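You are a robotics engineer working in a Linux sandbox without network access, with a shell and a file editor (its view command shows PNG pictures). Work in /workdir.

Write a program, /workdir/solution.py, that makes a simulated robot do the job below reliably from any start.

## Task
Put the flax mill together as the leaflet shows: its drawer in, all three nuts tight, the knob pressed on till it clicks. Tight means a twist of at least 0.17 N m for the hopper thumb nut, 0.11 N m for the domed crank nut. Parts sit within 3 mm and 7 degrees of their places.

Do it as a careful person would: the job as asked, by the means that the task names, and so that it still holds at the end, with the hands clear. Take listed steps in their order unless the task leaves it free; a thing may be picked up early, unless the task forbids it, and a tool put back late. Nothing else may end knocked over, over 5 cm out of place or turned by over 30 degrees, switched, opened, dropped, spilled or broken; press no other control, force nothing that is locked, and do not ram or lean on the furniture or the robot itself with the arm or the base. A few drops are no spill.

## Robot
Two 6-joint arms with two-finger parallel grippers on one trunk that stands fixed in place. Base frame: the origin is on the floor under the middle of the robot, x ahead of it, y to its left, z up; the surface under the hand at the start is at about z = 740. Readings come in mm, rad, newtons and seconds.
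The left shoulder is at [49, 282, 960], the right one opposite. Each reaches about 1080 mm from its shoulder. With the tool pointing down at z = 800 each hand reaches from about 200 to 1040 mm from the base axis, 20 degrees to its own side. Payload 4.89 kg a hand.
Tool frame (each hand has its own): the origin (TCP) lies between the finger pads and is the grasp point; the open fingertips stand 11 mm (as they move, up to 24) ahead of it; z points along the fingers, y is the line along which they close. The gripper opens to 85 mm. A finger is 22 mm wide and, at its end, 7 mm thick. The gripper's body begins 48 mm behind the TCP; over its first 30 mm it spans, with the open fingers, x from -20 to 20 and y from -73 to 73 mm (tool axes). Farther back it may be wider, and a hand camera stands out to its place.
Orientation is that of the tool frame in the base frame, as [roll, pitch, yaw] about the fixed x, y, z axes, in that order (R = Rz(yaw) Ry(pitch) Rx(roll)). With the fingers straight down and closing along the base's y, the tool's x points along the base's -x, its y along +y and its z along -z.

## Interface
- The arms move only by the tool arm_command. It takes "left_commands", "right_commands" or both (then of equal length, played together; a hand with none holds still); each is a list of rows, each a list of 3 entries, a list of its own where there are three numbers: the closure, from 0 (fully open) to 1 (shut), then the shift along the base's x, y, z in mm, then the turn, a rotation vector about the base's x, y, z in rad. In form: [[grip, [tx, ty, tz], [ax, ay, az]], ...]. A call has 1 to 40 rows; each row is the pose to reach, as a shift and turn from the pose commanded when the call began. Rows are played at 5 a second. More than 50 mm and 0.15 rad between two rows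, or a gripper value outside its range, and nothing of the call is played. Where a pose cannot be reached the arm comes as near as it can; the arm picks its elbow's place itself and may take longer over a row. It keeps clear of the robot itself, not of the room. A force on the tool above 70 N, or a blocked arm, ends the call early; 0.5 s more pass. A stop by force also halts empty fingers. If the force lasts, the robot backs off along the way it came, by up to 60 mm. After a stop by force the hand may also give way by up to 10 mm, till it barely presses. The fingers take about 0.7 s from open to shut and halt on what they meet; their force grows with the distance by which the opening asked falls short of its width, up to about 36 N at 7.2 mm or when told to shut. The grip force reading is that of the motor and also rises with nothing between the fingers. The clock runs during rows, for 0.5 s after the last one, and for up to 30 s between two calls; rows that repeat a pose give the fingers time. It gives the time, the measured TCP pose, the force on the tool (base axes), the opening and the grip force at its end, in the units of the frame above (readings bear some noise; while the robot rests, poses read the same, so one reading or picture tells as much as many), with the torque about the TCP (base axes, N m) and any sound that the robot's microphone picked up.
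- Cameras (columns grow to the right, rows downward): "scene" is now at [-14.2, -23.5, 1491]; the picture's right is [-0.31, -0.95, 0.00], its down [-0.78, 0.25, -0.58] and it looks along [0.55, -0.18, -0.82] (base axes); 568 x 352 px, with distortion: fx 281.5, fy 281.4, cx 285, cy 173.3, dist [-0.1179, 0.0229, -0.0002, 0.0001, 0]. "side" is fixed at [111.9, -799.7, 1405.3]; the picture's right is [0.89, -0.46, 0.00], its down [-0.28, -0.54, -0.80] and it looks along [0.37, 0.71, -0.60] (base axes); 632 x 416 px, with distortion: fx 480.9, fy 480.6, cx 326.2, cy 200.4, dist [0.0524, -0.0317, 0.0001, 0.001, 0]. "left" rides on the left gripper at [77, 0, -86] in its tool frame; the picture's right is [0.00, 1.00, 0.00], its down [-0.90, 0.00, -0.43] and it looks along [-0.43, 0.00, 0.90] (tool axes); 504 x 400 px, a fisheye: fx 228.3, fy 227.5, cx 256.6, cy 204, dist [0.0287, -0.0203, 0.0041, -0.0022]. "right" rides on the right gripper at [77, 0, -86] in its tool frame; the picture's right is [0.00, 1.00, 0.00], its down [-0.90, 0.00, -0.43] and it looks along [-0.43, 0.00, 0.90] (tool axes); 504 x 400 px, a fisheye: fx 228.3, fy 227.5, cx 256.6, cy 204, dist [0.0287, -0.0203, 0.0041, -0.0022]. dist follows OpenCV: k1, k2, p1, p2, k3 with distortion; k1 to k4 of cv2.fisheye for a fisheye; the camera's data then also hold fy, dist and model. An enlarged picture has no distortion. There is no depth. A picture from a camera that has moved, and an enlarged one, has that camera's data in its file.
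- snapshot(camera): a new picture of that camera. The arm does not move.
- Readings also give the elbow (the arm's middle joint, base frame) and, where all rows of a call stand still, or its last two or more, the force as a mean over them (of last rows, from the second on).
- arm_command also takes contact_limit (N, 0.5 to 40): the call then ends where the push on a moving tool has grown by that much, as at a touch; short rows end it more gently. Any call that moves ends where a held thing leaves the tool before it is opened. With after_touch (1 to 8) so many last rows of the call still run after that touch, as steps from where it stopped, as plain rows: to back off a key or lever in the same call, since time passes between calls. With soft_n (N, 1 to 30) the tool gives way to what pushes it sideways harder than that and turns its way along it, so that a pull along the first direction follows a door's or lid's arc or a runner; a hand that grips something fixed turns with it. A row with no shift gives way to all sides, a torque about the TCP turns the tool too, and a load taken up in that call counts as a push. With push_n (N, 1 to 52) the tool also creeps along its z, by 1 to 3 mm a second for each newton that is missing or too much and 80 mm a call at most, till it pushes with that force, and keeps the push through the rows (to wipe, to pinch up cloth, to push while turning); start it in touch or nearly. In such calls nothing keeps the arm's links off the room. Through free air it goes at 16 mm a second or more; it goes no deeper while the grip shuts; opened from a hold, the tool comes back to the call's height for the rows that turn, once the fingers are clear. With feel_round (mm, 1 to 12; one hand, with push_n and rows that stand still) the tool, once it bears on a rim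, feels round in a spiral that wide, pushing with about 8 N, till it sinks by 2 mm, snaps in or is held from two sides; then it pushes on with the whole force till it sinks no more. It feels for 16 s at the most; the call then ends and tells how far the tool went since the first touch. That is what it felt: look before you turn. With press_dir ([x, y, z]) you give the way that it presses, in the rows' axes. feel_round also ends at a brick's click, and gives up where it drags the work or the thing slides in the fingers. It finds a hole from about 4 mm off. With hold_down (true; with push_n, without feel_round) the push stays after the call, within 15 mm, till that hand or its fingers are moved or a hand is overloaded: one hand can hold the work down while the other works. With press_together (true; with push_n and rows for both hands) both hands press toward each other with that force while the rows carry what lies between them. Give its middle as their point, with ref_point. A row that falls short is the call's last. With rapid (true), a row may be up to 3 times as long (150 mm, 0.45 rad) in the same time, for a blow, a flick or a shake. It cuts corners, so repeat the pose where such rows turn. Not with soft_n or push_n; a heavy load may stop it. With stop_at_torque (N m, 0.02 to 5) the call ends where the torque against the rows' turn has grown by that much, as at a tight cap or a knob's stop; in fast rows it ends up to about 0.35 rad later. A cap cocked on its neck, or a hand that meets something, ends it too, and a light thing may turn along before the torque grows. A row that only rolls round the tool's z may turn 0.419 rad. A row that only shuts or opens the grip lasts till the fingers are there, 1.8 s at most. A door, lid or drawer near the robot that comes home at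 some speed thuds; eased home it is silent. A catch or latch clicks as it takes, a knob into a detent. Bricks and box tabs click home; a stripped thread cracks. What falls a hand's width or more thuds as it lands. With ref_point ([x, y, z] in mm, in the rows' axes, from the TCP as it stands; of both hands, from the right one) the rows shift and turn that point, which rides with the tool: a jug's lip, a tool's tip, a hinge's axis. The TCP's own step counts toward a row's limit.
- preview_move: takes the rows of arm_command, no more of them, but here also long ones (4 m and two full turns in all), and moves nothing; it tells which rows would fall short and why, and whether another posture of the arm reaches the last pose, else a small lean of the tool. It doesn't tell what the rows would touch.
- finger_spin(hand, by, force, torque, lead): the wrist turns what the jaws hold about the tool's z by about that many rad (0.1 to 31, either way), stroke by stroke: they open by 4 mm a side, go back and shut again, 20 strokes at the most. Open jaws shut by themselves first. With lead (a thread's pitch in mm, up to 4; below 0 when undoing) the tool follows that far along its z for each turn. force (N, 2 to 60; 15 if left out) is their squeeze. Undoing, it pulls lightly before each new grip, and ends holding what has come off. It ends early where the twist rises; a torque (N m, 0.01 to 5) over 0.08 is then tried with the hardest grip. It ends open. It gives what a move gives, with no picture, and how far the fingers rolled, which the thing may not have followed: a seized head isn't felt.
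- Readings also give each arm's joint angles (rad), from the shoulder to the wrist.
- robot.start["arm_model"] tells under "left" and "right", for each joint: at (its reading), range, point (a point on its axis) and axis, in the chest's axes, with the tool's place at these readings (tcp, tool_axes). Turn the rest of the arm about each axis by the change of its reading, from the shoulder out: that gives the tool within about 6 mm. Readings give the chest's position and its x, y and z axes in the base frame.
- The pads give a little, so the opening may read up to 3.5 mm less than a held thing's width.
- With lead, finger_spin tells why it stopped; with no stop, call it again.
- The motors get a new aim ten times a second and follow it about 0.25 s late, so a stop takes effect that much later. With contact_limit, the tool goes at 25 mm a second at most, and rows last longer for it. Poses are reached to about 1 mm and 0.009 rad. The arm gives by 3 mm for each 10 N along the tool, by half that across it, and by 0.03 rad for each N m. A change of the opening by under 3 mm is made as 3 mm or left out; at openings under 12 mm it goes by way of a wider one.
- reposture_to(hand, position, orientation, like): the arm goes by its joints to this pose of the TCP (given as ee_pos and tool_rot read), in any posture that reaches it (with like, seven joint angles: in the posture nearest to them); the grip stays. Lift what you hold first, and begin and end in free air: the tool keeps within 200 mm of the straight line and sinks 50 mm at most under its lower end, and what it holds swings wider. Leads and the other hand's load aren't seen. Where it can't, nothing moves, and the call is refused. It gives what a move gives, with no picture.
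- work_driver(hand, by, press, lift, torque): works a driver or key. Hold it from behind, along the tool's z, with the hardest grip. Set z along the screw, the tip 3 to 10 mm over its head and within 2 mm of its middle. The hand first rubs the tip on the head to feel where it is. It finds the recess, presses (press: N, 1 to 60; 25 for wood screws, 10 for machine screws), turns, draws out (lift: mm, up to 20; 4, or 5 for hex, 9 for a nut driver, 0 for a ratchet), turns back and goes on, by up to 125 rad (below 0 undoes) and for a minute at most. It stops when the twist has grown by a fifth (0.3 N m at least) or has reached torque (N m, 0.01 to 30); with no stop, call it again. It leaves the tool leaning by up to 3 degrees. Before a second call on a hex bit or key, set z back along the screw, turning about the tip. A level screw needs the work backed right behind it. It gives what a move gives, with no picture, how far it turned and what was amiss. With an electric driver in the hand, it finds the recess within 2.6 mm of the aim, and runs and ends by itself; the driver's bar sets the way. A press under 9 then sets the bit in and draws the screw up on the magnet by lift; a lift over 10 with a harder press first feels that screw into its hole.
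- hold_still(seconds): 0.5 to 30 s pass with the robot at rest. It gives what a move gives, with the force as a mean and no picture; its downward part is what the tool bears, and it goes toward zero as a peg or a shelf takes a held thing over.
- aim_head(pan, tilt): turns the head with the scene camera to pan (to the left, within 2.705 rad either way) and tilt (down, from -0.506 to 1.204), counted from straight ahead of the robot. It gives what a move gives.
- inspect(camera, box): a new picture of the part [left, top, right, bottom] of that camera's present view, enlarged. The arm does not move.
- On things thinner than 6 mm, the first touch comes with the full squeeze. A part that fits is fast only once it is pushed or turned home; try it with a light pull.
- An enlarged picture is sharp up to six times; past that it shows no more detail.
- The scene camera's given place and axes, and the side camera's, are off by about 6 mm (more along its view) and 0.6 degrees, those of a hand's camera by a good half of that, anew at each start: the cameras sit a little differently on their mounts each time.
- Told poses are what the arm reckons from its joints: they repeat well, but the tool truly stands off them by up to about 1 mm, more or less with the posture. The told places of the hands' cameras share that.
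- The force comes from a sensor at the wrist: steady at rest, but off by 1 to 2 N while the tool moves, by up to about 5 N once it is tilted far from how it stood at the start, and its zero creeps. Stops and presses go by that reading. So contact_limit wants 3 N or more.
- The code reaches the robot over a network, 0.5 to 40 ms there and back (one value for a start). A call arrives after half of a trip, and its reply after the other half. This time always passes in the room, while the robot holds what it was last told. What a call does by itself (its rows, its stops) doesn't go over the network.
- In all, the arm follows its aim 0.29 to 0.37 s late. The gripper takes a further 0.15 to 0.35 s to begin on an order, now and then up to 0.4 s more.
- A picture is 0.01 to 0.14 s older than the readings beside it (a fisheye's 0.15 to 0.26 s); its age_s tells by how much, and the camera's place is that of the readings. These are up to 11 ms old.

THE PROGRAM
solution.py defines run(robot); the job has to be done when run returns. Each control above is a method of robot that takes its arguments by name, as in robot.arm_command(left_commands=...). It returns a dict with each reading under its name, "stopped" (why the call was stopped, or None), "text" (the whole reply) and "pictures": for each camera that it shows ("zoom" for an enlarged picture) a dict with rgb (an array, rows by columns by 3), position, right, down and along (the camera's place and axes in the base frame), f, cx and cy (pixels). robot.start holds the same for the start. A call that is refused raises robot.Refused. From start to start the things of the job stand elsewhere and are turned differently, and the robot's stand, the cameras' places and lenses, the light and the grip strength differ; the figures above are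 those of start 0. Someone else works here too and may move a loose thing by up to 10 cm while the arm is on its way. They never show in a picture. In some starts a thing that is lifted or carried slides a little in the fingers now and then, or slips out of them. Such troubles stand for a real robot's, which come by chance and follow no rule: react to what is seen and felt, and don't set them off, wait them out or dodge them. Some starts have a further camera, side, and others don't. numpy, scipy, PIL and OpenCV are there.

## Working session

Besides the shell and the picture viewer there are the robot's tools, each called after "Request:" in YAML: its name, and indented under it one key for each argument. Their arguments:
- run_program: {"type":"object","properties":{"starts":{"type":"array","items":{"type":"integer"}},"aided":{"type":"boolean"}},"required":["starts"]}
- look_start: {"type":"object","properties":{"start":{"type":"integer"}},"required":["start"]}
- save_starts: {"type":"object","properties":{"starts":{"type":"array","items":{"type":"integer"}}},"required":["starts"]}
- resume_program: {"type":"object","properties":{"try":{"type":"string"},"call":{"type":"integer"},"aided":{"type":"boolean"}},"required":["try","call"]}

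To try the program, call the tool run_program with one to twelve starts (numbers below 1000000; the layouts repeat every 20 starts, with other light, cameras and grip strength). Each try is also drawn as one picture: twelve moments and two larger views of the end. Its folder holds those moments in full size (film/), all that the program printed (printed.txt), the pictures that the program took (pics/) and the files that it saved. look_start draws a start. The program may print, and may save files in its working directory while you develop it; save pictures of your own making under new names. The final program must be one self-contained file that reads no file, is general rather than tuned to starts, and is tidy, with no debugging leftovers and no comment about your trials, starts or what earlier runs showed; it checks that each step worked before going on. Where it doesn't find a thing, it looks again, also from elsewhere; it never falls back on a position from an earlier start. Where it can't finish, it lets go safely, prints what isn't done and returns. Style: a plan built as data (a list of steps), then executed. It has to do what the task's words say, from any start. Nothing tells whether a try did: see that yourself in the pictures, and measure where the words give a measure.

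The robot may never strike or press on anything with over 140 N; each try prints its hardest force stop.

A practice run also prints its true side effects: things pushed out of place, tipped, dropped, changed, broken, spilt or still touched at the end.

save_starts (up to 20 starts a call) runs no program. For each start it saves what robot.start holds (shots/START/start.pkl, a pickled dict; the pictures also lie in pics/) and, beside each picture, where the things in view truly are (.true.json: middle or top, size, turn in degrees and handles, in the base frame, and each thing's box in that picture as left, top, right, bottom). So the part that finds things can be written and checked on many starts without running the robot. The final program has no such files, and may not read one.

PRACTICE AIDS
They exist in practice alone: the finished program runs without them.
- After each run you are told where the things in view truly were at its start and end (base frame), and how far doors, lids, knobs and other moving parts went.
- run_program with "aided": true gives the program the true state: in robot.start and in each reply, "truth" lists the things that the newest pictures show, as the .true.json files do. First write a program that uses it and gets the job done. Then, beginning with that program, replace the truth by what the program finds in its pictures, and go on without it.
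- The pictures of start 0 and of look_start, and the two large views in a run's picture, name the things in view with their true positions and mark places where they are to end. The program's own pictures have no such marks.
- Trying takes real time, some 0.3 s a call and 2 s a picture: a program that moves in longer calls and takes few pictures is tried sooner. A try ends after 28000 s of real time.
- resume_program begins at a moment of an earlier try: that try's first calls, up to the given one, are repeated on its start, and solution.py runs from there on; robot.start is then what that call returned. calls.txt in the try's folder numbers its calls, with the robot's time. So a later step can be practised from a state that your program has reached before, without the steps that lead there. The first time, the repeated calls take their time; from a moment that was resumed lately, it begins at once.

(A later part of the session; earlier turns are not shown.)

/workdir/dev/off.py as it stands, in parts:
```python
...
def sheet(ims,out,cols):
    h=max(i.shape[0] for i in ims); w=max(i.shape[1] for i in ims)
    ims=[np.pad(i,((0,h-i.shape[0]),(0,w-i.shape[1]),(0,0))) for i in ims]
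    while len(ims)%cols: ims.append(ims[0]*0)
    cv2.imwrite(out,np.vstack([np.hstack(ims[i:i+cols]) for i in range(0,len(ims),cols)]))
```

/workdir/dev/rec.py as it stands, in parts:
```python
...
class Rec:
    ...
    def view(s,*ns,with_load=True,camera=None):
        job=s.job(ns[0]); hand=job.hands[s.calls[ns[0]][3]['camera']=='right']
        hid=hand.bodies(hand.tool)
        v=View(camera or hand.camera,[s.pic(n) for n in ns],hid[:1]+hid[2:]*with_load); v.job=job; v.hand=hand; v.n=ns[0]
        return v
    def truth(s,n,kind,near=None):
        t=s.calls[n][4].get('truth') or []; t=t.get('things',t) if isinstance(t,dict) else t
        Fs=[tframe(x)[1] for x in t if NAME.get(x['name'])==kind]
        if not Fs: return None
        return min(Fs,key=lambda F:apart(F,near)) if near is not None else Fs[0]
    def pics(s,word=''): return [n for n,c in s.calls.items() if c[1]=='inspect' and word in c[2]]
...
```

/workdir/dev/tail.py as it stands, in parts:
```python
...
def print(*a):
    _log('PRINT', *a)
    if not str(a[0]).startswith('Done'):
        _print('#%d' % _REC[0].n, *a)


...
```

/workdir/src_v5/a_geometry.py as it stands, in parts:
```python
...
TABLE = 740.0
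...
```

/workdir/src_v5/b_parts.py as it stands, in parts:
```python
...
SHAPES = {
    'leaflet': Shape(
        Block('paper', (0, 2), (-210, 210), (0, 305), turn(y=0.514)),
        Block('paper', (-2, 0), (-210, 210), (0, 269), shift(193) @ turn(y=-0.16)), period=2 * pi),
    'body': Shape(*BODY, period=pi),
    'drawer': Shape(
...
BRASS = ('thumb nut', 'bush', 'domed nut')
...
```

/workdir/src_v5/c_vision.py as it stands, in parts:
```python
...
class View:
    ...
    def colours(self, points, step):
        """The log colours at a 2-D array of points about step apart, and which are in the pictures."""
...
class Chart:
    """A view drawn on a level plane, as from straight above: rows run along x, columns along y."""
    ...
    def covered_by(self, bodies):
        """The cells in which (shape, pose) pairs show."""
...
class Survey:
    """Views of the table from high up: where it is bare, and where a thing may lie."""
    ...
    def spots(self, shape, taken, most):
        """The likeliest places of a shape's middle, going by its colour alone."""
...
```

```bash
cd /workdir; cat dev/tail.py; cat dev/lg.py; cat dev/fin.py; cat dev/rec.py; python3 dev/fin.py 027
```

```text
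# ================================================================ DEV TAIL
import pickle, time, base64, zlib, traceback, sys, faulthandler, resource
_LOGF = open('log.txt', 'w')
faulthandler.enable(_LOGF)
np.set_printoptions(precision=1, suppress=True, linewidth=200)
RESUME = None
STOP_AFTER = None
_NAME = {'mill body': 'body', 'meal drawer': 'drawer', 'burr ring': 'ring', 'burr spindle': 'spindle', 'mill hopper': 'hopper', 'flanged bush': 'bush', 'hopper cover': 'cover', 'spacer collar': 'collar', 'mill crank': 'crank', 'hopper thumb nut': 'thumb nut', 'domed crank nut': 'domed nut', 'crank knob': 'knob', 'leaflet': 'leaflet'}
_OFF = {'crank': shift(-35.3), 'drawer': shift(y=-32), 'leaflet': turn(z=pi / 2) @ shift(-96.5)}
_LOG, _CALLS, _JOB, _TRUTH = [], [], [], {}


def _log(*a):
    _LOGF.write(' '.join(str(x) for x in a) + '\n')
    _LOGF.flush()


def _fmt(F):
    return 'None' if F is None else '%s y%.1f t%.1f' % (F[:3, 3], np.degrees(yaw_of(F)), np.degrees(tilt_of(F)))


def _state(job, full=False):
    names = {id(t): n for n, t in job.things.items()}
    s = {'things': {n: {k: v for k, v in vars(t).items()} for n, t in job.things.items()}, 'hands': []}
    for h in job.hands:
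        d = {k: v for k, v in vars(h).items() if k not in ('robot', 'lens', 'camera', 'load', 'text', 'arm')}
        d.update(_load=names.get(id(h.load)), _cam=dict(vars(h.camera)))
        s['hands'].append(d)
    s['job'] = {k: v for k, v in vars(job).items() if k not in ('hands', 'things', 'leaflet', 'body', 'survey', 'robot', 'refusal', 'drawer', 'crank', 'knob', 'turner')}
    s['turner'] = job.turner and job.turner.side
    if full and job.survey is not None:
        s['inland'] = np.minimum(job.survey.inland, 255).astype(np.uint8)
    return pickle.loads(pickle.dumps(s))


def _restore(job, s, readings=False):
    for n, d in s['things'].items():
        vars(job.things[n]).update(d)
    for h, d in zip(job.hands, s['hands']):
        vars(h).update({k: v for k, v in d.items() if k[0] != '_' and (readings or k not in ('tool', 'opening', 'force', 'torque'))})
        h.load = job.things.get(d['_load'])
        vars(h.camera).update(d['_cam'])
    vars(job).update(s['job'])
    job.turner = next((h for h in job.hands if h.side == s.get('turner')), None)
    if 'inland' in s:
        job.survey = Survey.__new__(Survey)
        job.survey.inland = s['inland'].astype(float)


def _vs(thing):
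    if thing.frame is None:
        return thing.kind + ' None'
    out = '%s %s' % (thing.kind, _fmt(thing.frame))
    ts = _TRUTH.get(thing.kind)
    if ts:
        Fs = [(pose(t['centre'][:2] + [t['foot_top_z'][0]], np.radians(t['yaw'])) @ _OFF.get(thing.kind, np.eye(4)), t) for t in ts[1]]
        F, t = min(Fs, key=lambda f: apart(f[0], thing.frame))
        per = thing.shape.period
        out += ' ERR %s y%.1f tt%s%s' % ((thing.frame - F)[:3, 3], np.degrees(wrap(yaw_of(thing.frame) - yaw_of(F), per)) if per else 0, t.get('tilt'), '' if ts[0] == _REC[0].n else ' (old)')
    return out


def _truehold(h):
    ts = h.load and _TRUTH.get(h.load.kind)
    if not ts:
        return ''
    t = min(ts[1], key=lambda t: norm(np.array(t['centre']) - h.tool[:3, 3]))
    return 'HOLD %s' % apply(inv(h.tool), t['centre'])


class _Recorder:
    def __init__(s, robot, first):
        s._r, s.start, s.Refused, s.n, s.cpu = robot, robot.start, robot.Refused, first, time.process_time()
        s.clock = robot.start['clock']

    def __getattr__(s, name):
        def call(**kw):
            s.n += 1
            where = '>'.join(f.name for f in traceback.extract_stack()[:-1] if f.name not in ('call', 'run', 'w', 'play', '<module>', '<listcomp>', '<genexpr>', 'pictures', 'act', 'carry_out', 'move', 'look', 'use', 'fetch', 'put_on', 'start_drawer', 'get_bearings') and f.filename == _FILE)
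            state = _state(_JOB[0]) if name == 'inspect' else None
            cpu = time.process_time() - s.cpu
            try:
                r = getattr(s._r, name)(**kw)
            except s.Refused as e:
                _log('#%d' % s.n, where, 'REFUSED', e)
                s.n -= 1
                raise
            s.cpu = time.process_time()
            s.clock = r.get('clock', s.clock)
            light = {k: v for k, v in r.items() if k not in ('pictures', 'text', 'arm_model')}
            light['pictures'] = {c: {k: v for k, v in p.items() if k != 'rgb'} for c, p in (r.get('pictures') or {}).items()}
            _CALLS.append((s.n, name, where, kw, light, state))
            t = r.get('truth') or []
            t = t.get('things', t) if isinstance(t, dict) else t
            if name == 'inspect':
                for k in set(x['name'] for x in t if x['name'] in _NAME):
                    _TRUTH[_NAME[k]] = (s.n, [x for x in t if x['name'] == k])
            line = '#%d t%.0f%s %s' % (s.n, s.clock, ' cpu%.0f' % cpu if cpu > 3 else '', where)
            if name == 'preview_move':
                if 'short' in r['text']:
                    _log(line, r['text'][:150])
                return r
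            if name == 'inspect':
                _log(line, 'PIC', kw['camera'][0], kw['box'])
                return r
            for side in ('left', 'right'):
                if side + '_commands' in kw or kw.get('hand') == side:
                    T = pose(r[side + '_ee_pos'], rot=Rotation.from_euler('xyz', r[side + '_tool_rot']).as_matrix())
                    line += ' %s%d %s y%.0f o%.1f F%s T%s' % (side[0].upper(), len(kw.get(side + '_commands', [])), T[:3, 3], np.degrees(yaw_of(T)), r[side + '_opening'], np.array(r[side + '_ft_force']), np.array2string(np.array(r[side + '_torque']), precision=2))
            line += ''.join(' %s=%s' % (k[:7], v) for k, v in kw.items() if not k.endswith('_commands'))
            extra = [l for l in r['text'].split('\n') if l and not l.startswith(('left_', 'right_', 'chest', 'head ', 'clock', 'truth', 'left joints allow', 'right joints allow'))]
            _log(line, ' | '.join(extra).replace(' hand)', ')').replace('stopped in row', 'STOP').replace('the force on the tool changed by as much as was asked', 'TOUCH').replace("; the commanded pose now lies on the row's line, as far along as the tool got", '')[:260])
            return r
        return call


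_REC, _FILE = [], _log.__code__.co_filename


def _after(cls, name, what):
    if not hasattr(cls, name):
        return
    f = getattr(cls, name)

    def w(self, *a, **k):
        r = f(self, *a, **k)
        _log('   =', name, what(self, r, *a))
        return r
    setattr(cls, name, w)


def _scored(name):
    f = globals()[name]

    def w(*a, **k):
        r = f(*a, **k)
        if len(a[0]) == 1 and len(a[0][0].pictures) == 1:
            _log('     ', name, next((n for n, s in SHAPES.items() if s is a[1]), 'mill'), '%.2f' % r[0], 'moved', (r[1] - a[2])[:3, 3])
        return r
    globals()[name] = w


_scored('match')
_after(Bench, 'find_mill', lambda s, r, *a: '%s MB %d' % (r, resource.getrusage(resource.RUSAGE_SELF).ru_maxrss // 1024))
_after(Bench, 'sight', lambda s, r, h, t, *a: '%s %s' % (r, _vs(t)))
_after(Bench, 'sight_mill', lambda s, r, *a: _vs(s.body))
_after(Bench, 'sight_load', lambda s, r, h, *a: 'slid %s %s %s' % (np.round(r, 1) if r is not None else r, _vs(h.load), _truehold(h)))
_after(Bench, 'pick', lambda s, r, h, t, *a: '%s score %.2f %s %s' % (r, h.pictured_score, _vs(t), _truehold(h)))
_after(Bench, 'set_up_camera', lambda s, r, h: '%s mount %s %s %s' % (np.round(100 * r), h.camera.mount[:3, 3], Rotation.from_matrix(h.camera.mount[:3, :3]).as_rotvec(degrees=True), _vs(s.body)))
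_after(Bench, 'look_round', lambda s, r, *a: '\n' + '\n'.join('        ' + _vs(t) for t in s.things.values()))
_after(Bench, 'examine', lambda s, r, t: '%s %s' % ([round(f[0], 2) for f in r], _vs(t)))
_after(Job, 'is_seated', lambda s, r, h, t, *a: '%s %s' % (r, _vs(t)))
_after(Job, 'inspect_host', lambda s, r, h, host, *a: _vs(host))


class _Stop(BaseException):
    pass


_run, _Job, _print = run, Job, print


def print(*a):
    _log('PRINT', *a)
    if not str(a[0]).startswith('Done'):
        _print('#%d' % _REC[0].n, *a)


def run(robot):
    global PLAN
    resume = pickle.loads(zlib.decompress(base64.b64decode(RESUME))) if RESUME else None
    rec = _Recorder(robot, resume['call'] if resume else 0)
    _REC.append(rec)
    if resume:
        rec.start = dict(resume['start'], **{k: v for k, v in robot.start.items() if k not in ('pictures', 'arm_model')})
    start = {k: v for k, v in rec.start.items() if k != 'pictures'}
    start['pictures'] = {c: dict(p, rgb=np.zeros(p['rgb'].shape, np.uint8)) for c, p in rec.start['pictures'].items() if c in ('left', 'right')}
    init, states, last = Job.__init__, {}, [None]

    def w(self, r):
        init(self, r)
        _JOB.append(self)
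        if resume:
            _restore(self, resume['state'])
    Job.__init__ = w

    def wrapped(k, step):
        def act(job, *a):
            if k not in states:
                states[k] = {'call': rec.n, 'state': _state(job, True), 'step': k}
            if STOP_AFTER is not None and k > STOP_AFTER:
                raise _Stop()
            _log('STEP', k, step.what)
            last[0] = k
            return step.action(job, *a)
        return Step(**dict(vars(step), action=act))
    first = resume['step'] if resume else 0
    PLAN = [wrapped(k, s) if k >= first else Step(**dict(vars(s), action=lambda *a: None)) for k, s in enumerate(PLAN)]
    try:
        _run(rec)
    except _Stop:
        pass
    except Exception:
        _log(traceback.format_exc())
        _print(traceback.format_exc()[-700:])
    finally:
        _print('last step', last[0], 'calls', rec.n, 'clock', rec.clock, 'MB', resource.getrusage(resource.RUSAGE_SELF).ru_maxrss // 1024)
        open('rec.pkl', 'wb').write(zlib.compress(pickle.dumps({'calls': _CALLS, 'states': states, 'start': start})))
"""lg.py RUN [from] [to]  compact log"""
import sys,re
run=sys.argv[1]; a=int(sys.argv[2]) if len(sys.argv)>2 else 0; b=int(sys.argv[3]) if len(sys.argv)>3 else 9999
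n=0
for l in open(f'/workdir/runs/{run}/log.txt'):
    m=re.match(r'#(\d+)',l)
    if m: n=int(m.group(1))
    if a<=n<=b:
        l=re.sub(r' ?(left|right) joints allow a turn about the tool.s z of: \[.*?\]','',l.rstrip())
        l=re.sub(r'\[ +','[',l); l=re.sub(r' +\]',']',l); l=re.sub(r'(?<=\S) +',' ',l)
        if 'T' not in sys.argv[4:]: l=re.sub(r' T\[.*?\]','',l)
        if 'PIC' in l: l=l[:l.index('PIC')+5]
        print(l[:200])
"""fin.py RUN... : true final state of the mill in the body's frame"""
from rec import *
NOM={'drawer':(0,-52,12),'ring':(0,0,68),'spindle':(0,0,68),'hopper':(0,0,80),'bush':(0,0,121),'cover':(0,0,132),'collar':(0,0,142),'domed nut':(0,0,162)}
for run in sys.argv[1:]:
  for d in sorted(glob.glob('/workdir/runs/'+run+'*')):
    try: r=Rec(os.path.basename(d))
    except Exception: print(d,'no rec'); continue
    last={}
    for n,c in r.calls.items():
        t=c[4].get('truth') or []
        for k in set(x['name'] for x in t): last[k]=[x for x in t if x['name']==k]
    if 'mill body' not in last: print(d,'no truth'); continue
    Bf=tframe(last['mill body'][0])[1]; out=[]
    for k,xs in last.items():
        if k not in NAME or NAME[k] in ('body','leaflet'): continue
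        for x in xs:
            kind,Fr=tframe(x); L=inv(Bf)@Fr
            nom=NOM.get(kind) or {'thumb nut':(66*np.sign(L[0,3]),0,86),'crank':(0,0,152.5),'knob':(72,0,161.5)}[kind]
            e=L[:3,3]-nom
            if kind in('crank','knob') or norm(e)>2 or x['tilt']>2: out.append('%s %s t%d%s'%(kind,np.round(e).astype(int),x['tilt'],' y%.0f'%np.degrees(yaw_of(L)) if kind=='crank' else ''))
    print(os.path.basename(d),'; '.join(sorted(out)))
from off import *
import zlib,os
from PIL import Image
class FakeRobot:
    Refused=Exception
    def __init__(s,start): s.start=dict(start,text=start.get('text',''))
class Rec:
    def __init__(s,run):
        s.dir='/workdir/runs/'+run; d=pickle.loads(zlib.decompress(open(s.dir+'/rec.pkl','rb').read()))
        s.calls={c[0]:c for c in d['calls']}; s.states=d['states']; s.start=d['start']
        s.files=dict(zip(s.pics()[::-1],sorted(glob.glob(s.dir+'/pics/*_zoom.png'),key=lambda f:-int(os.path.basename(f).split('_')[0]))))
    def job(s,n):
        st=s.calls[n][5]; job=Job(FakeRobot(s.start))
        for k,d in st['things'].items(): vars(job.things[k]).update(pickle.loads(pickle.dumps(d)))
        for h,d in zip(job.hands,st['hands']):
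            vars(h).update({k:v for k,v in d.items() if k[0]!='_'}); h.load=job.things.get(d['_load']); vars(h.camera).update(pickle.loads(pickle.dumps(d['_cam'])))
        vars(job).update(st["job"]); job.turner=next((h for h in job.hands if h.side==st.get("turner")),None)
        return job
    def pic(s,n):
        return dict(s.calls[n][4]['pictures']['zoom'],rgb=np.array(Image.open(s.files[n]).convert('RGB')))
    def view(s,*ns,with_load=True,camera=None):
        job=s.job(ns[0]); hand=job.hands[s.calls[ns[0]][3]['camera']=='right']
        hid=hand.bodies(hand.tool)
        v=View(camera or hand.camera,[s.pic(n) for n in ns],hid[:1]+hid[2:]*with_load); v.job=job; v.hand=hand; v.n=ns[0]
        return v
    def truth(s,n,kind,near=None):
        t=s.calls[n][4].get('truth') or []; t=t.get('things',t) if isinstance(t,dict) else t
        Fs=[tframe(x)[1] for x in t if NAME.get(x['name'])==kind]
        if not Fs: return None
        return min(Fs,key=lambda F:apart(F,near)) if near is not None else Fs[0]
    def pics(s,word=''): return [n for n,c in s.calls.items() if c[1]=='inspect' and word in c[2]]
def fmt(F): return '%s y%.1f t%.1f'%(np.round(F[:3,3],1),np.degrees(yaw_of(F)),np.degrees(tilt_of(F)))
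def label(im,t): cv2.putText(im,str(t),(4,16),0,0.55,(0,255,255),1,cv2.LINE_AA); return im
027_start19 collar [ 1  0 -1] t4; crank [ 3  1 -6] t5 y0; knob [ 3  2 -6] t5
027_start20 collar [ 0  0 -1] t4; crank [ 1  1 -6] t4 y-2; knob [ 1 -1 -6] t4
027_start21 collar [ 1  0 -1] t5; crank [ 3  0 -6] t5 y1; domed nut [2 0 0] t2; knob [ 3  1 -6] t5
027_start22 collar [ 1 -1 -1] t4; crank [ 3  0 -6] t4 y2; domed nut [ 2 -1  0] t1; knob [ 3  3 -6] t4
027_start24 collar [ 1  1 -1] t5; crank [ 3  1 -6] t5 y-0; knob [ 2  1 -8] t5
027_start25 collar [ 0  0 -1] t3; crank [ 1  0 -4] t3 y-2; knob [ 1 -2 -4] t3
027_start26 collar [ 1  0 -1] t4; crank [ 3  0 -6] t5 y1; knob [ 3  2 -6] t5
027_start28 collar [1 0 0] t3; crank [ 2  0 -6] t4 y0; knob [ 2  1 -6] t4
027_start30 collar [ 0  2 -1] t4; crank [ 2  2 -6] t4 y-1; domed nut [0 2 0] t1; knob [ 1  1 -6] t4
027_start9 collar [ 1 -1 -1] t5; crank [ 3 -1 -6] t5 y-2; knob [ 3 -3 -8] t5
```

```bash
cd /workdir; python3 dev/lg.py 027_start20 34 125
```

```text
#34 t47 set_up_camera PIC r
#35 t49 set_up_camera>travel R7 [524. -135. 875.1] y21 o85.2 F[0.3 0.7 0.4]
#36 t49 set_up_camera PIC r
#37 t54 set_up_camera>travel R22 [636. -91.9 875.3] y-142 o85.2 F[0.2 0.7 -0.3]
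#38 t54 set_up_camera PIC r
      match body 0.24 moved [-1.1 -2.7 0.]
      match body 0.26 moved [0.6 -1.1 0.]
      match body 0.30 moved [3.9 1.1 0.]
      match body 0.35 moved [6.7 1.8 0.]
      match body 0.46 moved [8.3 3.9 0.]
      match body 0.36 moved [12.1 5.5 0.]
      match body 0.25 moved [15. 7.2 0.]
      match body 0.46 moved [-9.3 3.9 0.]
      match body 0.46 moved [-9.4 2.8 0.]
      match body 0.42 moved [-6.7 0. 0.]
      match body 0.45 moved [8.3 3.9 0.]
   = set_up_camera [0. 40.] mount [-2.4 3.6 8.4] [-0.6 0. -0.] body [581. -112.4 740.] y-68.9 t0.0 ERR [0. 0.6 -0.] y0.1 tt0
   = find_mill True MB 198
   = look_round
        leaflet [769.9 -155.7 740.] y-0.0 t0.0 ERR [2.4 0.3 0.] y0.0 tt0
        body [581. -112.4 740.] y112.2 t0.0 ERR [0. 0.6 -0.] y1.2 tt0
        drawer [452.7 149.6 740.] y-61.6 t0.0 ERR [-1.1 -0.4 0.] y0.4 tt0
        hopper [623.6 76.3 740.] y-89.1 t0.0 ERR [-0.4 -0.7 0.] y-0.1 tt0
        cover [448.3 -457.1 740.] y-0.0 t0.0 ERR [0.3 -0.1 0.] y0.0 tt0
        crank [670.1 -238.6 740.] y-149.3 t0.0 ERR [0.9 1.2 0.] y-0.3 tt0
        ring [440.3 -99.1 740.] y-0.0 t0.0 ERR [1.3 0.9 0.] y31.0 tt0
        spindle [713.2 130.3 740.] y-0.0 t0.0 ERR [-0.8 -0.7 0.] y41.0 tt0
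        knob [677.1 -381.2 740.] y-0.0 t0.0 ERR [1.1 -0.2 0.] y0.0 tt0
        collar [401.1 0.2 740.] y-0.0 t0.0 ERR [0.1 0.2 0.] y0.0 tt0
        thumb nut [551.9 -262.6 740.] y-0.0 t0.0 ERR [0.9 -0.6 0.] y0.0 tt0
        bush [409.2 -243.7 740.] y-0.0 t0.0 ERR [0.2 0.3 0.] y0.0 tt0
        domed nut [489.2 -349.9 740.] y-0.0 t0.0 ERR [0.2 0.1 0.] y0.0 tt0
        thumb nut [517.6 18.6 740.] y-0.0 t0.0 ERR [-0.4 -0.4 0.] y0.0 tt0
PRINT Done: find the parts.
STEP 1 start the drawer in its slot
#40 t83 pick>travel R40 [460.5 129.9 873.2] y-176 o70.4 F[0.7 0.7 -0.1]
#41 t85 pick>travel R5 [447.6 146.8 873.2] y-152 o70.4 F[0.1 0.4 0.2]
#42 t85 pick>sight PIC r
      match drawer 0.40 moved [1.7 1.5 0.]
   = sight True drawer [454.9 151.2 740.] y-62.1 t0.0 ERR [1.2 1.2 0.] y-0.1 tt0
#44 t88 pick>travel R10 [467.4 157.4 806.4] y-152 o70.0 F[-0.1 0.8 0.3]
#45 t88 pick>sight PIC r
      match drawer 0.41 moved [0. 0. 0.]
   = sight True drawer [455.3 151.4 740.] y-62.0 t0.0 ERR [1.5 1.4 0.] y0.0 tt0
#46 t92 pick>grab R4 [467.7 158.3 770.5] y-152 o70.0 F[0.4 0.4 0.9] contact=5
#47 t94 pick>grab>open R1 [467.7 158.3 769.8] y-152 o56.0 F[0.2 0.1 1.3]
#48 t94 pick>look_at_load PIC r
      match drawer 0.39 moved [-0.8 0.8 0.]
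   = pick True score 0.38 drawer [454.8 152. 740.] y-62.0 t0.0 ERR [2. 1. 0.] y0.0 tt0 HOLD [15.4 -0.5 7.8]
#49 t95 inspect_host>travel R30 [468.1 157.2 892.1] y-153 o39.2 F[-0.4 0.8 -0.5] STOP 6 (right): the held thing left the tool; the commanded pose is now the measured one
PRINT Trying to start the drawer in its slot: the drawer has left the fingers.
#50 t97 start_afresh>let_go L1 [399.9 499.7 1090.2] y0 o85.2 F[0. 0.2 0.2] contact=30
#51 t98 start_afresh>let_go>release>open R1 [468. 157.2 892.1] y-153 o49.2 F[-0.4 1. -0.2]
#52 t99 start_afresh>let_go R1 [468.1 157.2 892.1] y-153 o49.2 F[-0.4 1. -0.3] contact=30
#53 t107 start_afresh>look_round>overlook R33 [520. -239.9 1190.] y0 o85.2 F[0.5 0.6 0.1]
#54 t110 start_afresh>look_round>overlook L13 [519.4 239.7 1190.] y0 o85.2 F[0. -0.2 -0.5]
#55 t110 start_afresh>look_round>overlook PIC l
#56 t110 start_afresh>look_round>overlook PIC l
#57 t110 start_afresh>look_round>overlook PIC l
#58 t110 start_afresh>look_round>overlook PIC l
#59 t110 start_afresh>look_round>overlook PIC r
#60 t110 start_afresh>look_round>overlook PIC r
#61 t110 start_afresh>look_round>overlook PIC r
#62 t110 start_afresh>look_round>overlook PIC r
#63 t113 start_afresh>look_round>overlook L9 [660.5 149.8 1189.5] y0 o85.2 F[-0.3 -0.1 0.]
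#64 t115 start_afresh>look_round>overlook R9 [660. -150.2 1190.1] y0 o85.2 F[-0.3 0.8 -0.3]
#65 t115 start_afresh>look_round>overlook PIC l
#66 t115 start_afresh>look_round>overlook PIC l
#67 t115 start_afresh>look_round>overlook PIC l
#68 t115 start_afresh>look_round>overlook PIC l
#69 t115 start_afresh>look_round>overlook PIC r
#70 t115 start_afresh>look_round>overlook PIC r
#71 t115 start_afresh>look_round>overlook PIC r
#72 t115 start_afresh>look_round>overlook PIC r
   = find_mill True MB 214
   = look_round
        leaflet [769.9 -155.7 740.] y-0.0 t0.0 ERR [2.4 0.3 0.] y0.0 tt0
        body [581. -112.4 740.] y112.1 t0.0 ERR [0. 0.6 -0.] y1.1 tt0
        drawer [410.5 156.6 740.] y-89.1 t0.0 ERR [-0.5 -0.8 0.] y-0.1 tt0
        hopper [623.6 76.3 740.] y-89.1 t0.0 ERR [-0.4 -0.7 0.] y-0.1 tt0
        cover [448.3 -457.1 740.] y-0.0 t0.0 ERR [0.3 -0.1 0.] y0.0 tt0
        crank [670.1 -238.6 740.] y-149.3 t0.0 ERR [0.9 1.2 0.] y-0.3 tt0
        ring [440.3 -99.1 740.] y-0.0 t0.0 ERR [1.3 0.9 0.] y31.0 tt0
        spindle [713.2 130.3 740.] y-0.0 t0.0 ERR [-0.8 -0.7 0.] y41.0 tt0
        knob [677.1 -381.2 740.] y-0.0 t0.0 ERR [1.1 -0.2 0.] y0.0 tt0
        collar [401.1 0.2 740.] y-0.0 t0.0 ERR [0.1 0.2 0.] y0.0 tt0
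        thumb nut [551.9 -262.6 740.] y-0.0 t0.0 ERR [0.9 -0.6 0.] y0.0 tt0
        bush [409.2 -243.7 740.] y-0.0 t0.0 ERR [0.2 0.3 0.] y0.0 tt0
        domed nut [489.2 -349.9 740.] y-0.0 t0.0 ERR [0.2 0.1 0.] y0.0 tt0
        thumb nut [517.6 18.6 740.] y-0.0 t0.0 ERR [-0.4 -0.4 0.] y0.0 tt0
STEP 1 start the drawer in its slot
#73 t135 cpu17 move_aside>examine>park>travel R10 [399.3 -500. 1089.4] y0 o85.2 F[0.1 0.6 -0.3]
#74 t138 move_aside>examine>travel L10 [442.3 157.4 897.5] y0 o85.2 F[-0.1 0.5 0.2]
#75 t138 move_aside>examine PIC l
#76 t142 move_aside>examine>travel L17 [442.4 157.2 898.5] y120 o85.2 F[0. 0.5 0.]
#77 t142 move_aside>examine PIC l
   = examine [0.47, 0.18, 0.2, 0.14, 0.32] drawer [410.4 156.7 740.] y-89.4 t0.0 ERR [-0.7 -0.7 0.] y-0.4 tt0
#78 t176 cpu36 park>travel L15 [400.1 500.3 1089.7] y0 o85.2 F[-0.3 -0.2 -0.3]
#80 t182 pick>travel R24 [404.6 156.6 872.6] y-180 o70.0 F[0.8 0.5 0.3]
#81 t182 pick>sight PIC r
      match drawer 0.42 moved [1.3 1.1 0.]
   = sight True drawer [411.7 157.6 740.] y-89.4 t0.0 ERR [0.7 0.2 0.] y-0.4 tt0
#83 t185 pick>travel R10 [425.4 158. 806.8] y-179 o70.0 F[-0.2 0.6 1.]
#84 t185 pick>sight PIC r
      match drawer 0.07 moved [-10.2 3.8 0.]
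PRINT Trying to start the drawer in its slot: the drawer is not where it was.
#85 t186 start_afresh>let_go L1 [400.1 500.1 1089.7] y0 o85.2 F[-0.1 -0.6 -0.1] contact=30
#86 t190 start_afresh>let_go R2 [425.8 158.1 878.3] y-179 o70.4 F[-0.1 0.3 -0.7] contact=30
#87 t196 start_afresh>look_round>overlook R30 [520.2 -240.4 1190.2] y0 o85.2 F[-0.1 1.1 -0.3]
#88 t200 start_afresh>look_round>overlook L13 [519.6 239. 1189.8] y-0 o85.2 F[-0.1 0.5 -0.8]
#89 t200 start_afresh>look_round>overlook PIC l
#90 t200 start_afresh>look_round>overlook PIC l
#91 t200 start_afresh>look_round>overlook PIC l
#92 t200 start_afresh>look_round>overlook PIC l
#93 t200 start_afresh>look_round>overlook PIC r
#94 t200 start_afresh>look_round>overlook PIC r
#95 t200 start_afresh>look_round>overlook PIC r
#96 t200 start_afresh>look_round>overlook PIC r
#97 t203 start_afresh>look_round>overlook L9 [660.1 150. 1190.3] y-0 o85.2 F[0.1 0.4 -0.7]
#98 t205 start_afresh>look_round>overlook R9 [659.8 -149.8 1189.7] y-0 o85.2 F[0.2 0.9 0.]
#99 t205 start_afresh>look_round>overlook PIC l
#100 t205 start_afresh>look_round>overlook PIC l
#101 t205 start_afresh>look_round>overlook PIC l
#102 t205 start_afresh>look_round>overlook PIC l
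#103 t205 start_afresh>look_round>overlook PIC r
#104 t205 start_afresh>look_round>overlook PIC r
#105 t205 start_afresh>look_round>overlook PIC r
#106 t205 start_afresh>look_round>overlook PIC r
   = find_mill True MB 216
   = look_round
        leaflet [769.9 -155.7 740.] y-0.0 t0.0 ERR [2.4 0.3 0.] y0.0 tt0
        body [581. -112.4 740.] y112.1 t0.0 ERR [0. 0.6 -0.] y1.1 tt0
        drawer [361.8 211.9 740.] y-89.1 t0.0 ERR [-1.2 -0.5 0.] y-0.1 tt0
        hopper [623.6 76.3 740.] y-89.1 t0.0 ERR [-0.4 -0.7 0.] y-0.1 tt0
        cover [448.3 -457.1 740.] y-0.0 t0.0 ERR [0.3 -0.1 0.] y0.0 tt0
        crank [670.1 -238.6 740.] y-149.3 t0.0 ERR [0.9 1.2 0.] y-0.3 tt0
        ring [440.3 -99.1 740.] y-0.0 t0.0 ERR [1.3 0.9 0.] y31.0 tt0
        spindle [713.2 130.3 740.] y-0.0 t0.0 ERR [-0.8 -0.7 0.] y41.0 tt0
        knob [677.1 -381.2 740.] y-0.0 t0.0 ERR [1.1 -0.2 0.] y0.0 tt0
        collar [401.1 0.2 740.] y-0.0 t0.0 ERR [0.1 0.2 0.] y0.0 tt0
        thumb nut [551.9 -262.6 740.] y-0.0 t0.0 ERR [0.9 -0.6 0.] y0.0 tt0
        bush [409.2 -243.7 740.] y-0.0 t0.0 ERR [0.2 0.3 0.] y0.0 tt0
        domed nut [489.2 -349.9 740.] y-0.0 t0.0 ERR [0.2 0.1 0.] y0.0 tt0
        thumb nut [517.6 18.6 740.] y-0.0 t0.0 ERR [-0.4 -0.4 0.] y0.0 tt0
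STEP 1 start the drawer in its slot
#107 t238 cpu30 move_aside>examine>park>travel R10 [399.6 -499.6 1089.7] y-0 o85.2 F[-0.4 1.4 -0.4]
#108 t241 move_aside>examine>travel L11 [393.5 212.2 898.2] y0 o85.2 F[0. -0.2 0.2]
#109 t241 move_aside>examine PIC l
#110 t246 move_aside>examine>travel L21 [393.8 212.2 898.] y150 o85.2 F[-0.5 0.2 -0.3]
#111 t246 move_aside>examine PIC l
   = examine [0.48, 0.2, 0.18, 0.1, 0.38] drawer [361.7 211.5 740.] y-88.9 t0.0 ERR [-1.3 -0.9 0.] y0.1 tt0
#112 t280 cpu37 park>travel L19 [400.3 500.1 1090.3] y-0 o85.2 F[-0.9 -0.2 -0.4]
#114 t286 pick>travel R24 [355.5 211.1 872.7] y-179 o70.0 F[0.3 1. 0.]
#115 t286 pick>sight PIC r
      match drawer 0.42 moved [1.7 1.1 0.]
   = sight True drawer [363.4 212.6 740.] y-89.0 t0.0 ERR [0.4 0.2 -0.] y0.0 tt0
#117 t290 pick>travel R10 [377.8 212.6 807.] y-179 o70.0 F[0.5 1.3 0.2]
#118 t290 pick>sight PIC r
      match drawer 0.45 moved [0.3 0. 0.]
   = sight True drawer [363.5 212.7 740.] y-88.9 t0.0 ERR [0.5 0.2 0.] y0.1 tt0
#119 t293 pick>grab R4 [377.9 212.8 770.2] y-179 o70.0 F[0.2 0.7 0.4] contact=5
#120 t295 pick>grab>open R1 [377.9 212.8 770.2] y-179 o56.0 F[0.3 0.8 0.2]
#121 t295 pick>look_at_load PIC r
      match drawer 0.39 moved [0.4 1.2 0.]
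   = pick True score 0.39 drawer [363.5 213.1 740.] y-89.0 t0.0 ERR [0.5 0.7 0.] y-0.0 tt0 HOLD [17.1 0.2 8.3]
#122 t302 inspect_host>travel R29 [704.5 -61.8 891.4] y22 o56.0 F[-0.6 1.7 -0.3]
#123 t302 inspect_host>sight_mill PIC r
      match body 0.48 moved [-0.6 0. 0.]
   = sight_mill body [580.4 -112.5 740.] y111.0 t0.0 ERR [-0.6 0.5 0.] y0.0 tt0
   = inspect_host body [580.4 -112.5 740.] y111.1 t0.0 ERR [-0.6 0.5 0.] y0.1 tt0
#124 t304 R5 [706.3 -63.5 828.3] y21 o56.0 F[0.1 0.9 -0.5]
#125 t307 R3 [707.4 -62.6 783.] y21 o56.0 F[-0.2 1.4 -0.1] contact=5
```

```bash
cd /workdir; python3 dev/lg.py 027_start21 38 38 | tail -17;  python3 dev/lg.py 027_start21 158 186
```

```text
   = look_round
        leaflet [750.3 35.2 740.] y2.6 t0.0 ERR [4.7 -1.4 0.] y0.6 tt0
        body [515.5 79.7 740.] y-29.1 t0.0 ERR [0.5 -0.3 -0.] y-0.1 tt0
        drawer [471.5 304.1 740.] y94.3 t0.0 ERR [0.6 -0.1 0.] y0.3 tt0
        hopper [617.1 332. 740.] y-65.5 t0.0 ERR [0.1 0. 0.] y-0.5 tt0
        cover [379.8 -95.2 740.] y-0.0 t0.0 ERR [-0.2 -1.2 0.] y0.0 tt0
        crank [585.2 -71.5 740.] y175.5 t0.0 ERR [1.1 -0.4 0.] y0.5 tt0
        ring [670.3 185.7 740.] y-0.0 t0.0 ERR [0.3 0.7 0.] y-41.0 tt0
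        spindle [336.3 87.1 740.] y-0.0 t0.0 ERR [0.3 -0.9 0.] y31.0 tt0
        knob [478.9 -143.5 740.] y-0.0 t0.0 ERR [-1.1 -0.5 0.] y0.0 tt0
        collar [525.1 -265.8 740.] y-0.0 t0.0 ERR [-0.9 -1.8 0.] y0.0 tt0
        thumb nut [663.3 -98.9 740.] y-0.0 t0.0 ERR [-0.7 -1.9 0.] y0.0 tt0
        bush [666.3 -145. 740.] y-0.0 t0.0 ERR [-1.7 -2. 0.] y0.0 tt0
        domed nut [462.7 -86.2 740.] y-0.0 t0.0 ERR [-0.3 -1.2 0.] y0.0 tt0
        thumb nut [668.2 -144.1 740.] y-0.0 t0.0 ERR [4.2 -47.1 0.] y0.0 tt0
PRINT Done: find the parts.
STEP 1 start the drawer in its slot
#158 t347 tighten>pull_tight R2 [456.9 111.4 855.] y-2 o22.4 F[0. -0.4 1.]
#159 t348 tighten>open R1 [456.9 111.4 855.] y-2 o31.7 F[0.1 0. 0.2]
PRINT Done: tighten the first thumb nut.
STEP 8 start the second thumb nut
#161 t351 pick>travel R14 [688. -138.9 949.9] y15 o36.5 F[0.4 0. -0.2]
#162 t351 pick>sight PIC r
      match thumb nut 0.36 moved [0.4 -0.3 0.]
      match thumb nut 0.29 moved [-0.6 0.3 0.]
      match bush 0.59 moved [-1.6 0. 0.]
      match domed nut 0.47 moved [-0.6 0.3 0.]
      match bush 0.59 moved [-1.6 0. 0.]
   = sight False thumb nut [666.3 -145. 740.] y-0.0 t0.0 ERR [-7.7 -116. 0.] y0.0 tt0
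   = pick False score 0.48 thumb nut [666.3 -145. 740.] y-0.0 t0.0 ERR [-7.7 -116. 0.] y0.0 tt0
#164 t356 pick>travel R22 [646.5 -145. 950.1] y180 o36.5 F[0.5 -0.3 0.]
#165 t356 pick>sight PIC r
      match thumb nut 0.39 moved [-1.4 0.3 0.]
      match thumb nut 0.41 moved [0. 0. 0.]
      match bush 0.50 moved [1.9 0. 0.]
      match domed nut 0.53 moved [0.7 0. 0.]
      match bush 0.50 moved [1.9 0. 0.]
   = sight False thumb nut [668.6 -144.4 740.] y-0.0 t0.0 ERR [-5.4 -115.4 0.] y0.0 tt0
   = pick False score 0.48 thumb nut [668.6 -144.4 740.] y-0.0 t0.0 ERR [-5.4 -115.4 0.] y0.0 tt0
#167 t362 pick>travel R24 [688.5 -144.1 950.1] y-0 o36.5 F[-0.4 0. 0.3]
#168 t362 pick>sight PIC r
      match thumb nut 0.42 moved [0.4 0.1 0.]
      match thumb nut 0.41 moved [-0.6 0.6 0.]
      match bush 0.57 moved [-1.9 0. 0.]
      match domed nut 0.56 moved [-0.7 0. 0.]
      match bush 0.57 moved [-1.9 0. 0.]
   = sight False thumb nut [664.9 -144.7 740.] y-0.0 t0.0 ERR [-9.1 -115.7 0.] y0.0 tt0
   = pick False score 0.48 thumb nut [664.9 -144.7 740.] y-0.0 t0.0 ERR [-9.1 -115.7 0.] y0.0 tt0
#170 t368 pick>travel R24 [645.2 -145.3 949.9] y-180 o36.5 F[0. 0.1 0.3]
#171 t368 pick>sight PIC r
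      match thumb nut 0.41 moved [0.3 -0.4 0.]
      match thumb nut 0.39 moved [0. 0. 0.]
      match bush 0.50 moved [1.6 0.3 0.]
      match domed nut 0.53 moved [0.7 0.3 0.]
      match bush 0.50 moved [1.6 0.3 0.]
   = sight False thumb nut [669. -144.3 740.] y-0.0 t0.0 ERR [-5. -115.3 0.] y0.0 tt0
   = pick False score 0.48 thumb nut [669. -144.3 740.] y-0.0 t0.0 ERR [-5. -115.3 0.] y0.0 tt0
#173 t373 pick>travel R22 [688.3 -139.2 949.6] y15 o36.5 F[-0.4 -0.7 0.3]
#174 t373 pick>sight PIC r
      match thumb nut 0.38 moved [-1.1 0.4 0.]
      match thumb nut 0.37 moved [0. 0. 0.]
      match bush 0.58 moved [-0.9 -0.3 0.]
      match domed nut 0.52 moved [0. 0. 0.]
      match bush 0.58 moved [-0.9 -0.3 0.]
   = sight False thumb nut [665.2 -145.1 740.] y-0.0 t0.0 ERR [-8.8 -116.1 0.] y0.0 tt0
   = pick False score 0.48 thumb nut [665.2 -145.1 740.] y-0.0 t0.0 ERR [-8.8 -116.1 0.] y0.0 tt0
#176 t378 pick>travel R22 [648.2 -155.5 950.] y-150 o36.5 F[0.3 0.4 0.5]
#177 t378 pick>sight PIC r
      match thumb nut 0.37 moved [0.3 -0.4 0.]
      match thumb nut 0.38 moved [-0. 0. 0.]
      match bush 0.46 moved [1.2 0.9 0.]
      match domed nut 0.50 moved [0.6 0.3 0.]
      match bush 0.46 moved [1.2 0.9 0.]
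   = sight False thumb nut [667.9 -144. 740.] y-0.0 t0.0 ERR [-6.1 -115. 0.] y0.0 tt0
   = pick False score 0.48 thumb nut [667.9 -144. 740.] y-0.0 t0.0 ERR [-6.1 -115. 0.] y0.0 tt0
#179 t384 pick>travel R24 [685.8 -134.3 949.9] y30 o36.5 F[0.1 -0.2 0.3]
#180 t384 pick>sight PIC r
      match thumb nut 0.37 moved [0. 0.6 0.]
      match thumb nut 0.38 moved [0. 0. 0.]
      match bush 0.58 moved [-0.9 -0.9 0.]
      match domed nut 0.46 moved [0.2 -0.4 0.]
      match bush 0.58 moved [-0.9 -0.9 0.]
   = sight False thumb nut [665.5 -145.4 740.] y-0.0 t0.0 ERR [-8.5 -116.4 0.] y0.0 tt0
   = pick False score 0.48 thumb nut [665.5 -145.4 740.] y-0.0 t0.0 ERR [-8.5 -116.4 0.] y0.0 tt0
#182 t389 pick>travel R22 [651. -159.7 949.9] y-135 o36.5 F[0. -0.1 0.1]
#183 t389 pick>sight PIC r
      match thumb nut 0.41 moved [0.3 -0.4 0.]
      match thumb nut 0.41 moved [0. 0. 0.]
      match bush 0.47 moved [1. 1.2 0.]
      match domed nut 0.49 moved [0.3 0.6 0.]
      match bush 0.47 moved [1. 1.2 0.]
   = sight False thumb nut [667.9 -143.3 740.] y-0.0 t0.0 ERR [-6.1 -114.3 0.] y0.0 tt0
   = pick False score 0.48 thumb nut [667.9 -143.3 740.] y-0.0 t0.0 ERR [-6.1 -114.3 0.] y0.0 tt0
PRINT Trying to start the second thumb nut: the thumb nut could not be picked up.
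#184 t390 start_afresh>let_go L1 [400.1 499.9 1089.8] y0 o65.6 F[0.4 0. 0.] contact=30
#185 t391 start_afresh>let_go R1 [651.1 -159.6 949.9] y-135 o36.5 F[0.1 -0.4 0.1] contact=30
#186 t396 start_afresh>look_round>overlook R25 [519.9 -240. 1190.4] y0 o85.1 F[0. -0.4 -0.2]
```

```bash
cd /workdir; cat dev/off.py | head -70; cat dev/ed.py; cat dev/build.py
```

```text
import sys,glob,pickle,time,json
sys.path.insert(0,'/workdir/dev')
src=''.join(open(f).read() for f in sorted(glob.glob('/workdir/src/[a-z]_*.py')))
open('/workdir/dev/prog.py','w').write(src)
from prog import *
import prog
from layouts import layout
np.set_printoptions(precision=2,suppress=True,linewidth=170)
NAME={'mill body':'body','meal drawer':'drawer','burr ring':'ring','burr spindle':'spindle','mill hopper':'hopper','flanged bush':'bush','hopper cover':'cover','spacer collar':'collar','mill crank':'crank','hopper thumb nut':'thumb nut','domed crank nut':'domed nut','crank knob':'knob','leaflet':'leaflet'}
OFF={'crank':shift(-35.3),'drawer':shift(y=-32),'leaflet':turn(z=pi/2)@shift(-96.5)}
def tframe(t):
    k=NAME[t['name']]
    return k,pose(t['centre'][:2]+[t['foot_top_z'][0]],np.radians(t['yaw']))@OFF.get(k,np.eye(4))
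def truth(s): return [tframe(t) for t in layout(s%20) if t['name'] in NAME]
def pview(cam,*files):
    ds=[pickle.load(open('/workdir/runs/'+f+'.pkl','rb')) for f in files]; d=ds[0]
    v=View(cam,[d['pic'] for d in ds],[(fingers(round(d.get('open',85))),pose(d['p'],rot=d['R']))]); v.d=d
    return v
def overlay(v,bodies,S=1.0,k=0,others=None):
    p=v.pictures[k]
    im=cv2.resize((255*(p['rgb'][...,::-1]/255.)**0.8).astype(np.uint8),None,fx=S,fy=S,interpolation=cv2.INTER_CUBIC)
    for sh,F in bodies:
        P,_,_=v.edges(sh,F,[b for b in (bodies if others is None else others) if b[1] is not F]); q=apply(inv(v.frame),P)
        for u in q[:,:2]/q[:,2:]*p['f']+[p['cx'],p['cy']]:
            if abs(u).max()<3000: cv2.circle(im,tuple(int(k) for k in np.round(((u+0.5)*S-0.5)*16)),14,(0,0,255),-1,cv2.LINE_AA,4)
    return im
def sheet(ims,out,cols):
    h=max(i.shape[0] for i in ims); w=max(i.shape[1] for i in ims)
    ims=[np.pad(i,((0,h-i.shape[0]),(0,w-i.shape[1]),(0,0))) for i in ims]
    while len(ims)%cols: ims.append(ims[0]*0)
    cv2.imwrite(out,np.vstack([np.hstack(ims[i:i+cols]) for i in range(0,len(ims),cols)]))
A,B,C,D,E,F=[f'/workdir/src/{x}.py' for x in ('a_geometry','b_parts','c_vision','d_hand','e_bench','f_job')]
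T='/workdir/dev/tail.py'
def sub(f,a,b):
    s=open(f).read(); assert s.count(a)==1,(f,a[:60],s.count(a)); open(f,'w').write(s.replace(a,b))
def cut(f,a,z,b):
    """replace from a up to (not including) z"""
    s=open(f).read(); assert s.count(a)==1,(f,a[:60],s.count(a)); i=s.index(a); j=s.index(z,i+1); open(f,'w').write(s[:i]+b+s[j:])
"""build.py [final] [stop=K] [resume=RUN:K]"""
import sys,glob,pickle,zlib,base64
src=''.join(open(f).read() for f in sorted(glob.glob('/workdir/src/[a-z]_*.py')))
opt=dict(a.split('=') if '=' in a else (a,1) for a in sys.argv[1:])
if 'final' not in opt:
    tail=open('/workdir/dev/tail.py').read()
    if 'stop' in opt: tail=tail.replace('STOP_AFTER = None','STOP_AFTER = '+opt['stop'])
    if 'resume' in opt:
        run,k=opt['resume'].split(':')
        d=pickle.loads(zlib.decompress(open(f'/workdir/runs/{run}/rec.pkl','rb').read()))
        s=dict(d['states'][int(k)],start=d['start'])
        tail=tail.replace('RESUME = None','RESUME = %r'%base64.b64encode(zlib.compress(pickle.dumps(s))).decode())
        print('resume',run,'call',s['call'])
    if 'extra' in opt: tail+=open('/workdir/dev/'+opt['extra']).read()
    src+=tail
compile(src,'solution.py','exec')
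open('/workdir/solution.py','w').write(src)
```

```bash
cd /workdir/dev; cat > s1.py <<'EOF'
from rec import *
def survey_views(r, first=0):
    ns=[n for n in r.pics('overlook') if n>first][:16]
    job=r.job(r.pics('sight')[0] if first==0 else ns[0])
    views=[]
    for k in range(0,16,4):
        cam=job.hands[r.calls[ns[k]][3]['camera']=='right'].camera
        views.append(r.view(*ns[k:k+4],camera=cam))
    return job,views
if __name__=='__main__':
    r=Rec('027_start21')
    job,views=survey_views(r)
    S=Survey(views)
    taken=[(t.shape,t.frame) for t in job.things.values() if t.kind not in BRASS]
    print(np.array(S.spots(SHAPES['bush'],taken,12)))
    print([(k,F[:2,3]) for k,F in truth(21) if k in BRASS])
    ims=[]
    for v in views:
        ch=Chart(v,[560,-200],[780,60],TABLE,0.7)
        col,_=v.colours(ch.places,0.7)
        im=np.clip(np.exp(col)-12,0,255).astype(np.uint8)[...,::-1].copy()
        m=ch.covered_by(taken+v.hiders); im[m]=im[m]*0.7
        ims.append(im)
    sheet(ims,'/workdir/pics/s1.png',2)
EOF
python3 s1.py
```

```text
[[ 464.56  -83.45  750.75]
 [ 670.43 -143.01  750.75]
 [ 673.33  -27.58  750.75]
 [ 664.38 -100.04  750.75]
 [ 667.45 -130.49  750.75]]
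[('domed nut', array([463., -85.])), ('bush', array([ 668., -143.])), ('thumb nut', array([664., -97.])), ('thumb nut', array([674., -29.]))]
```

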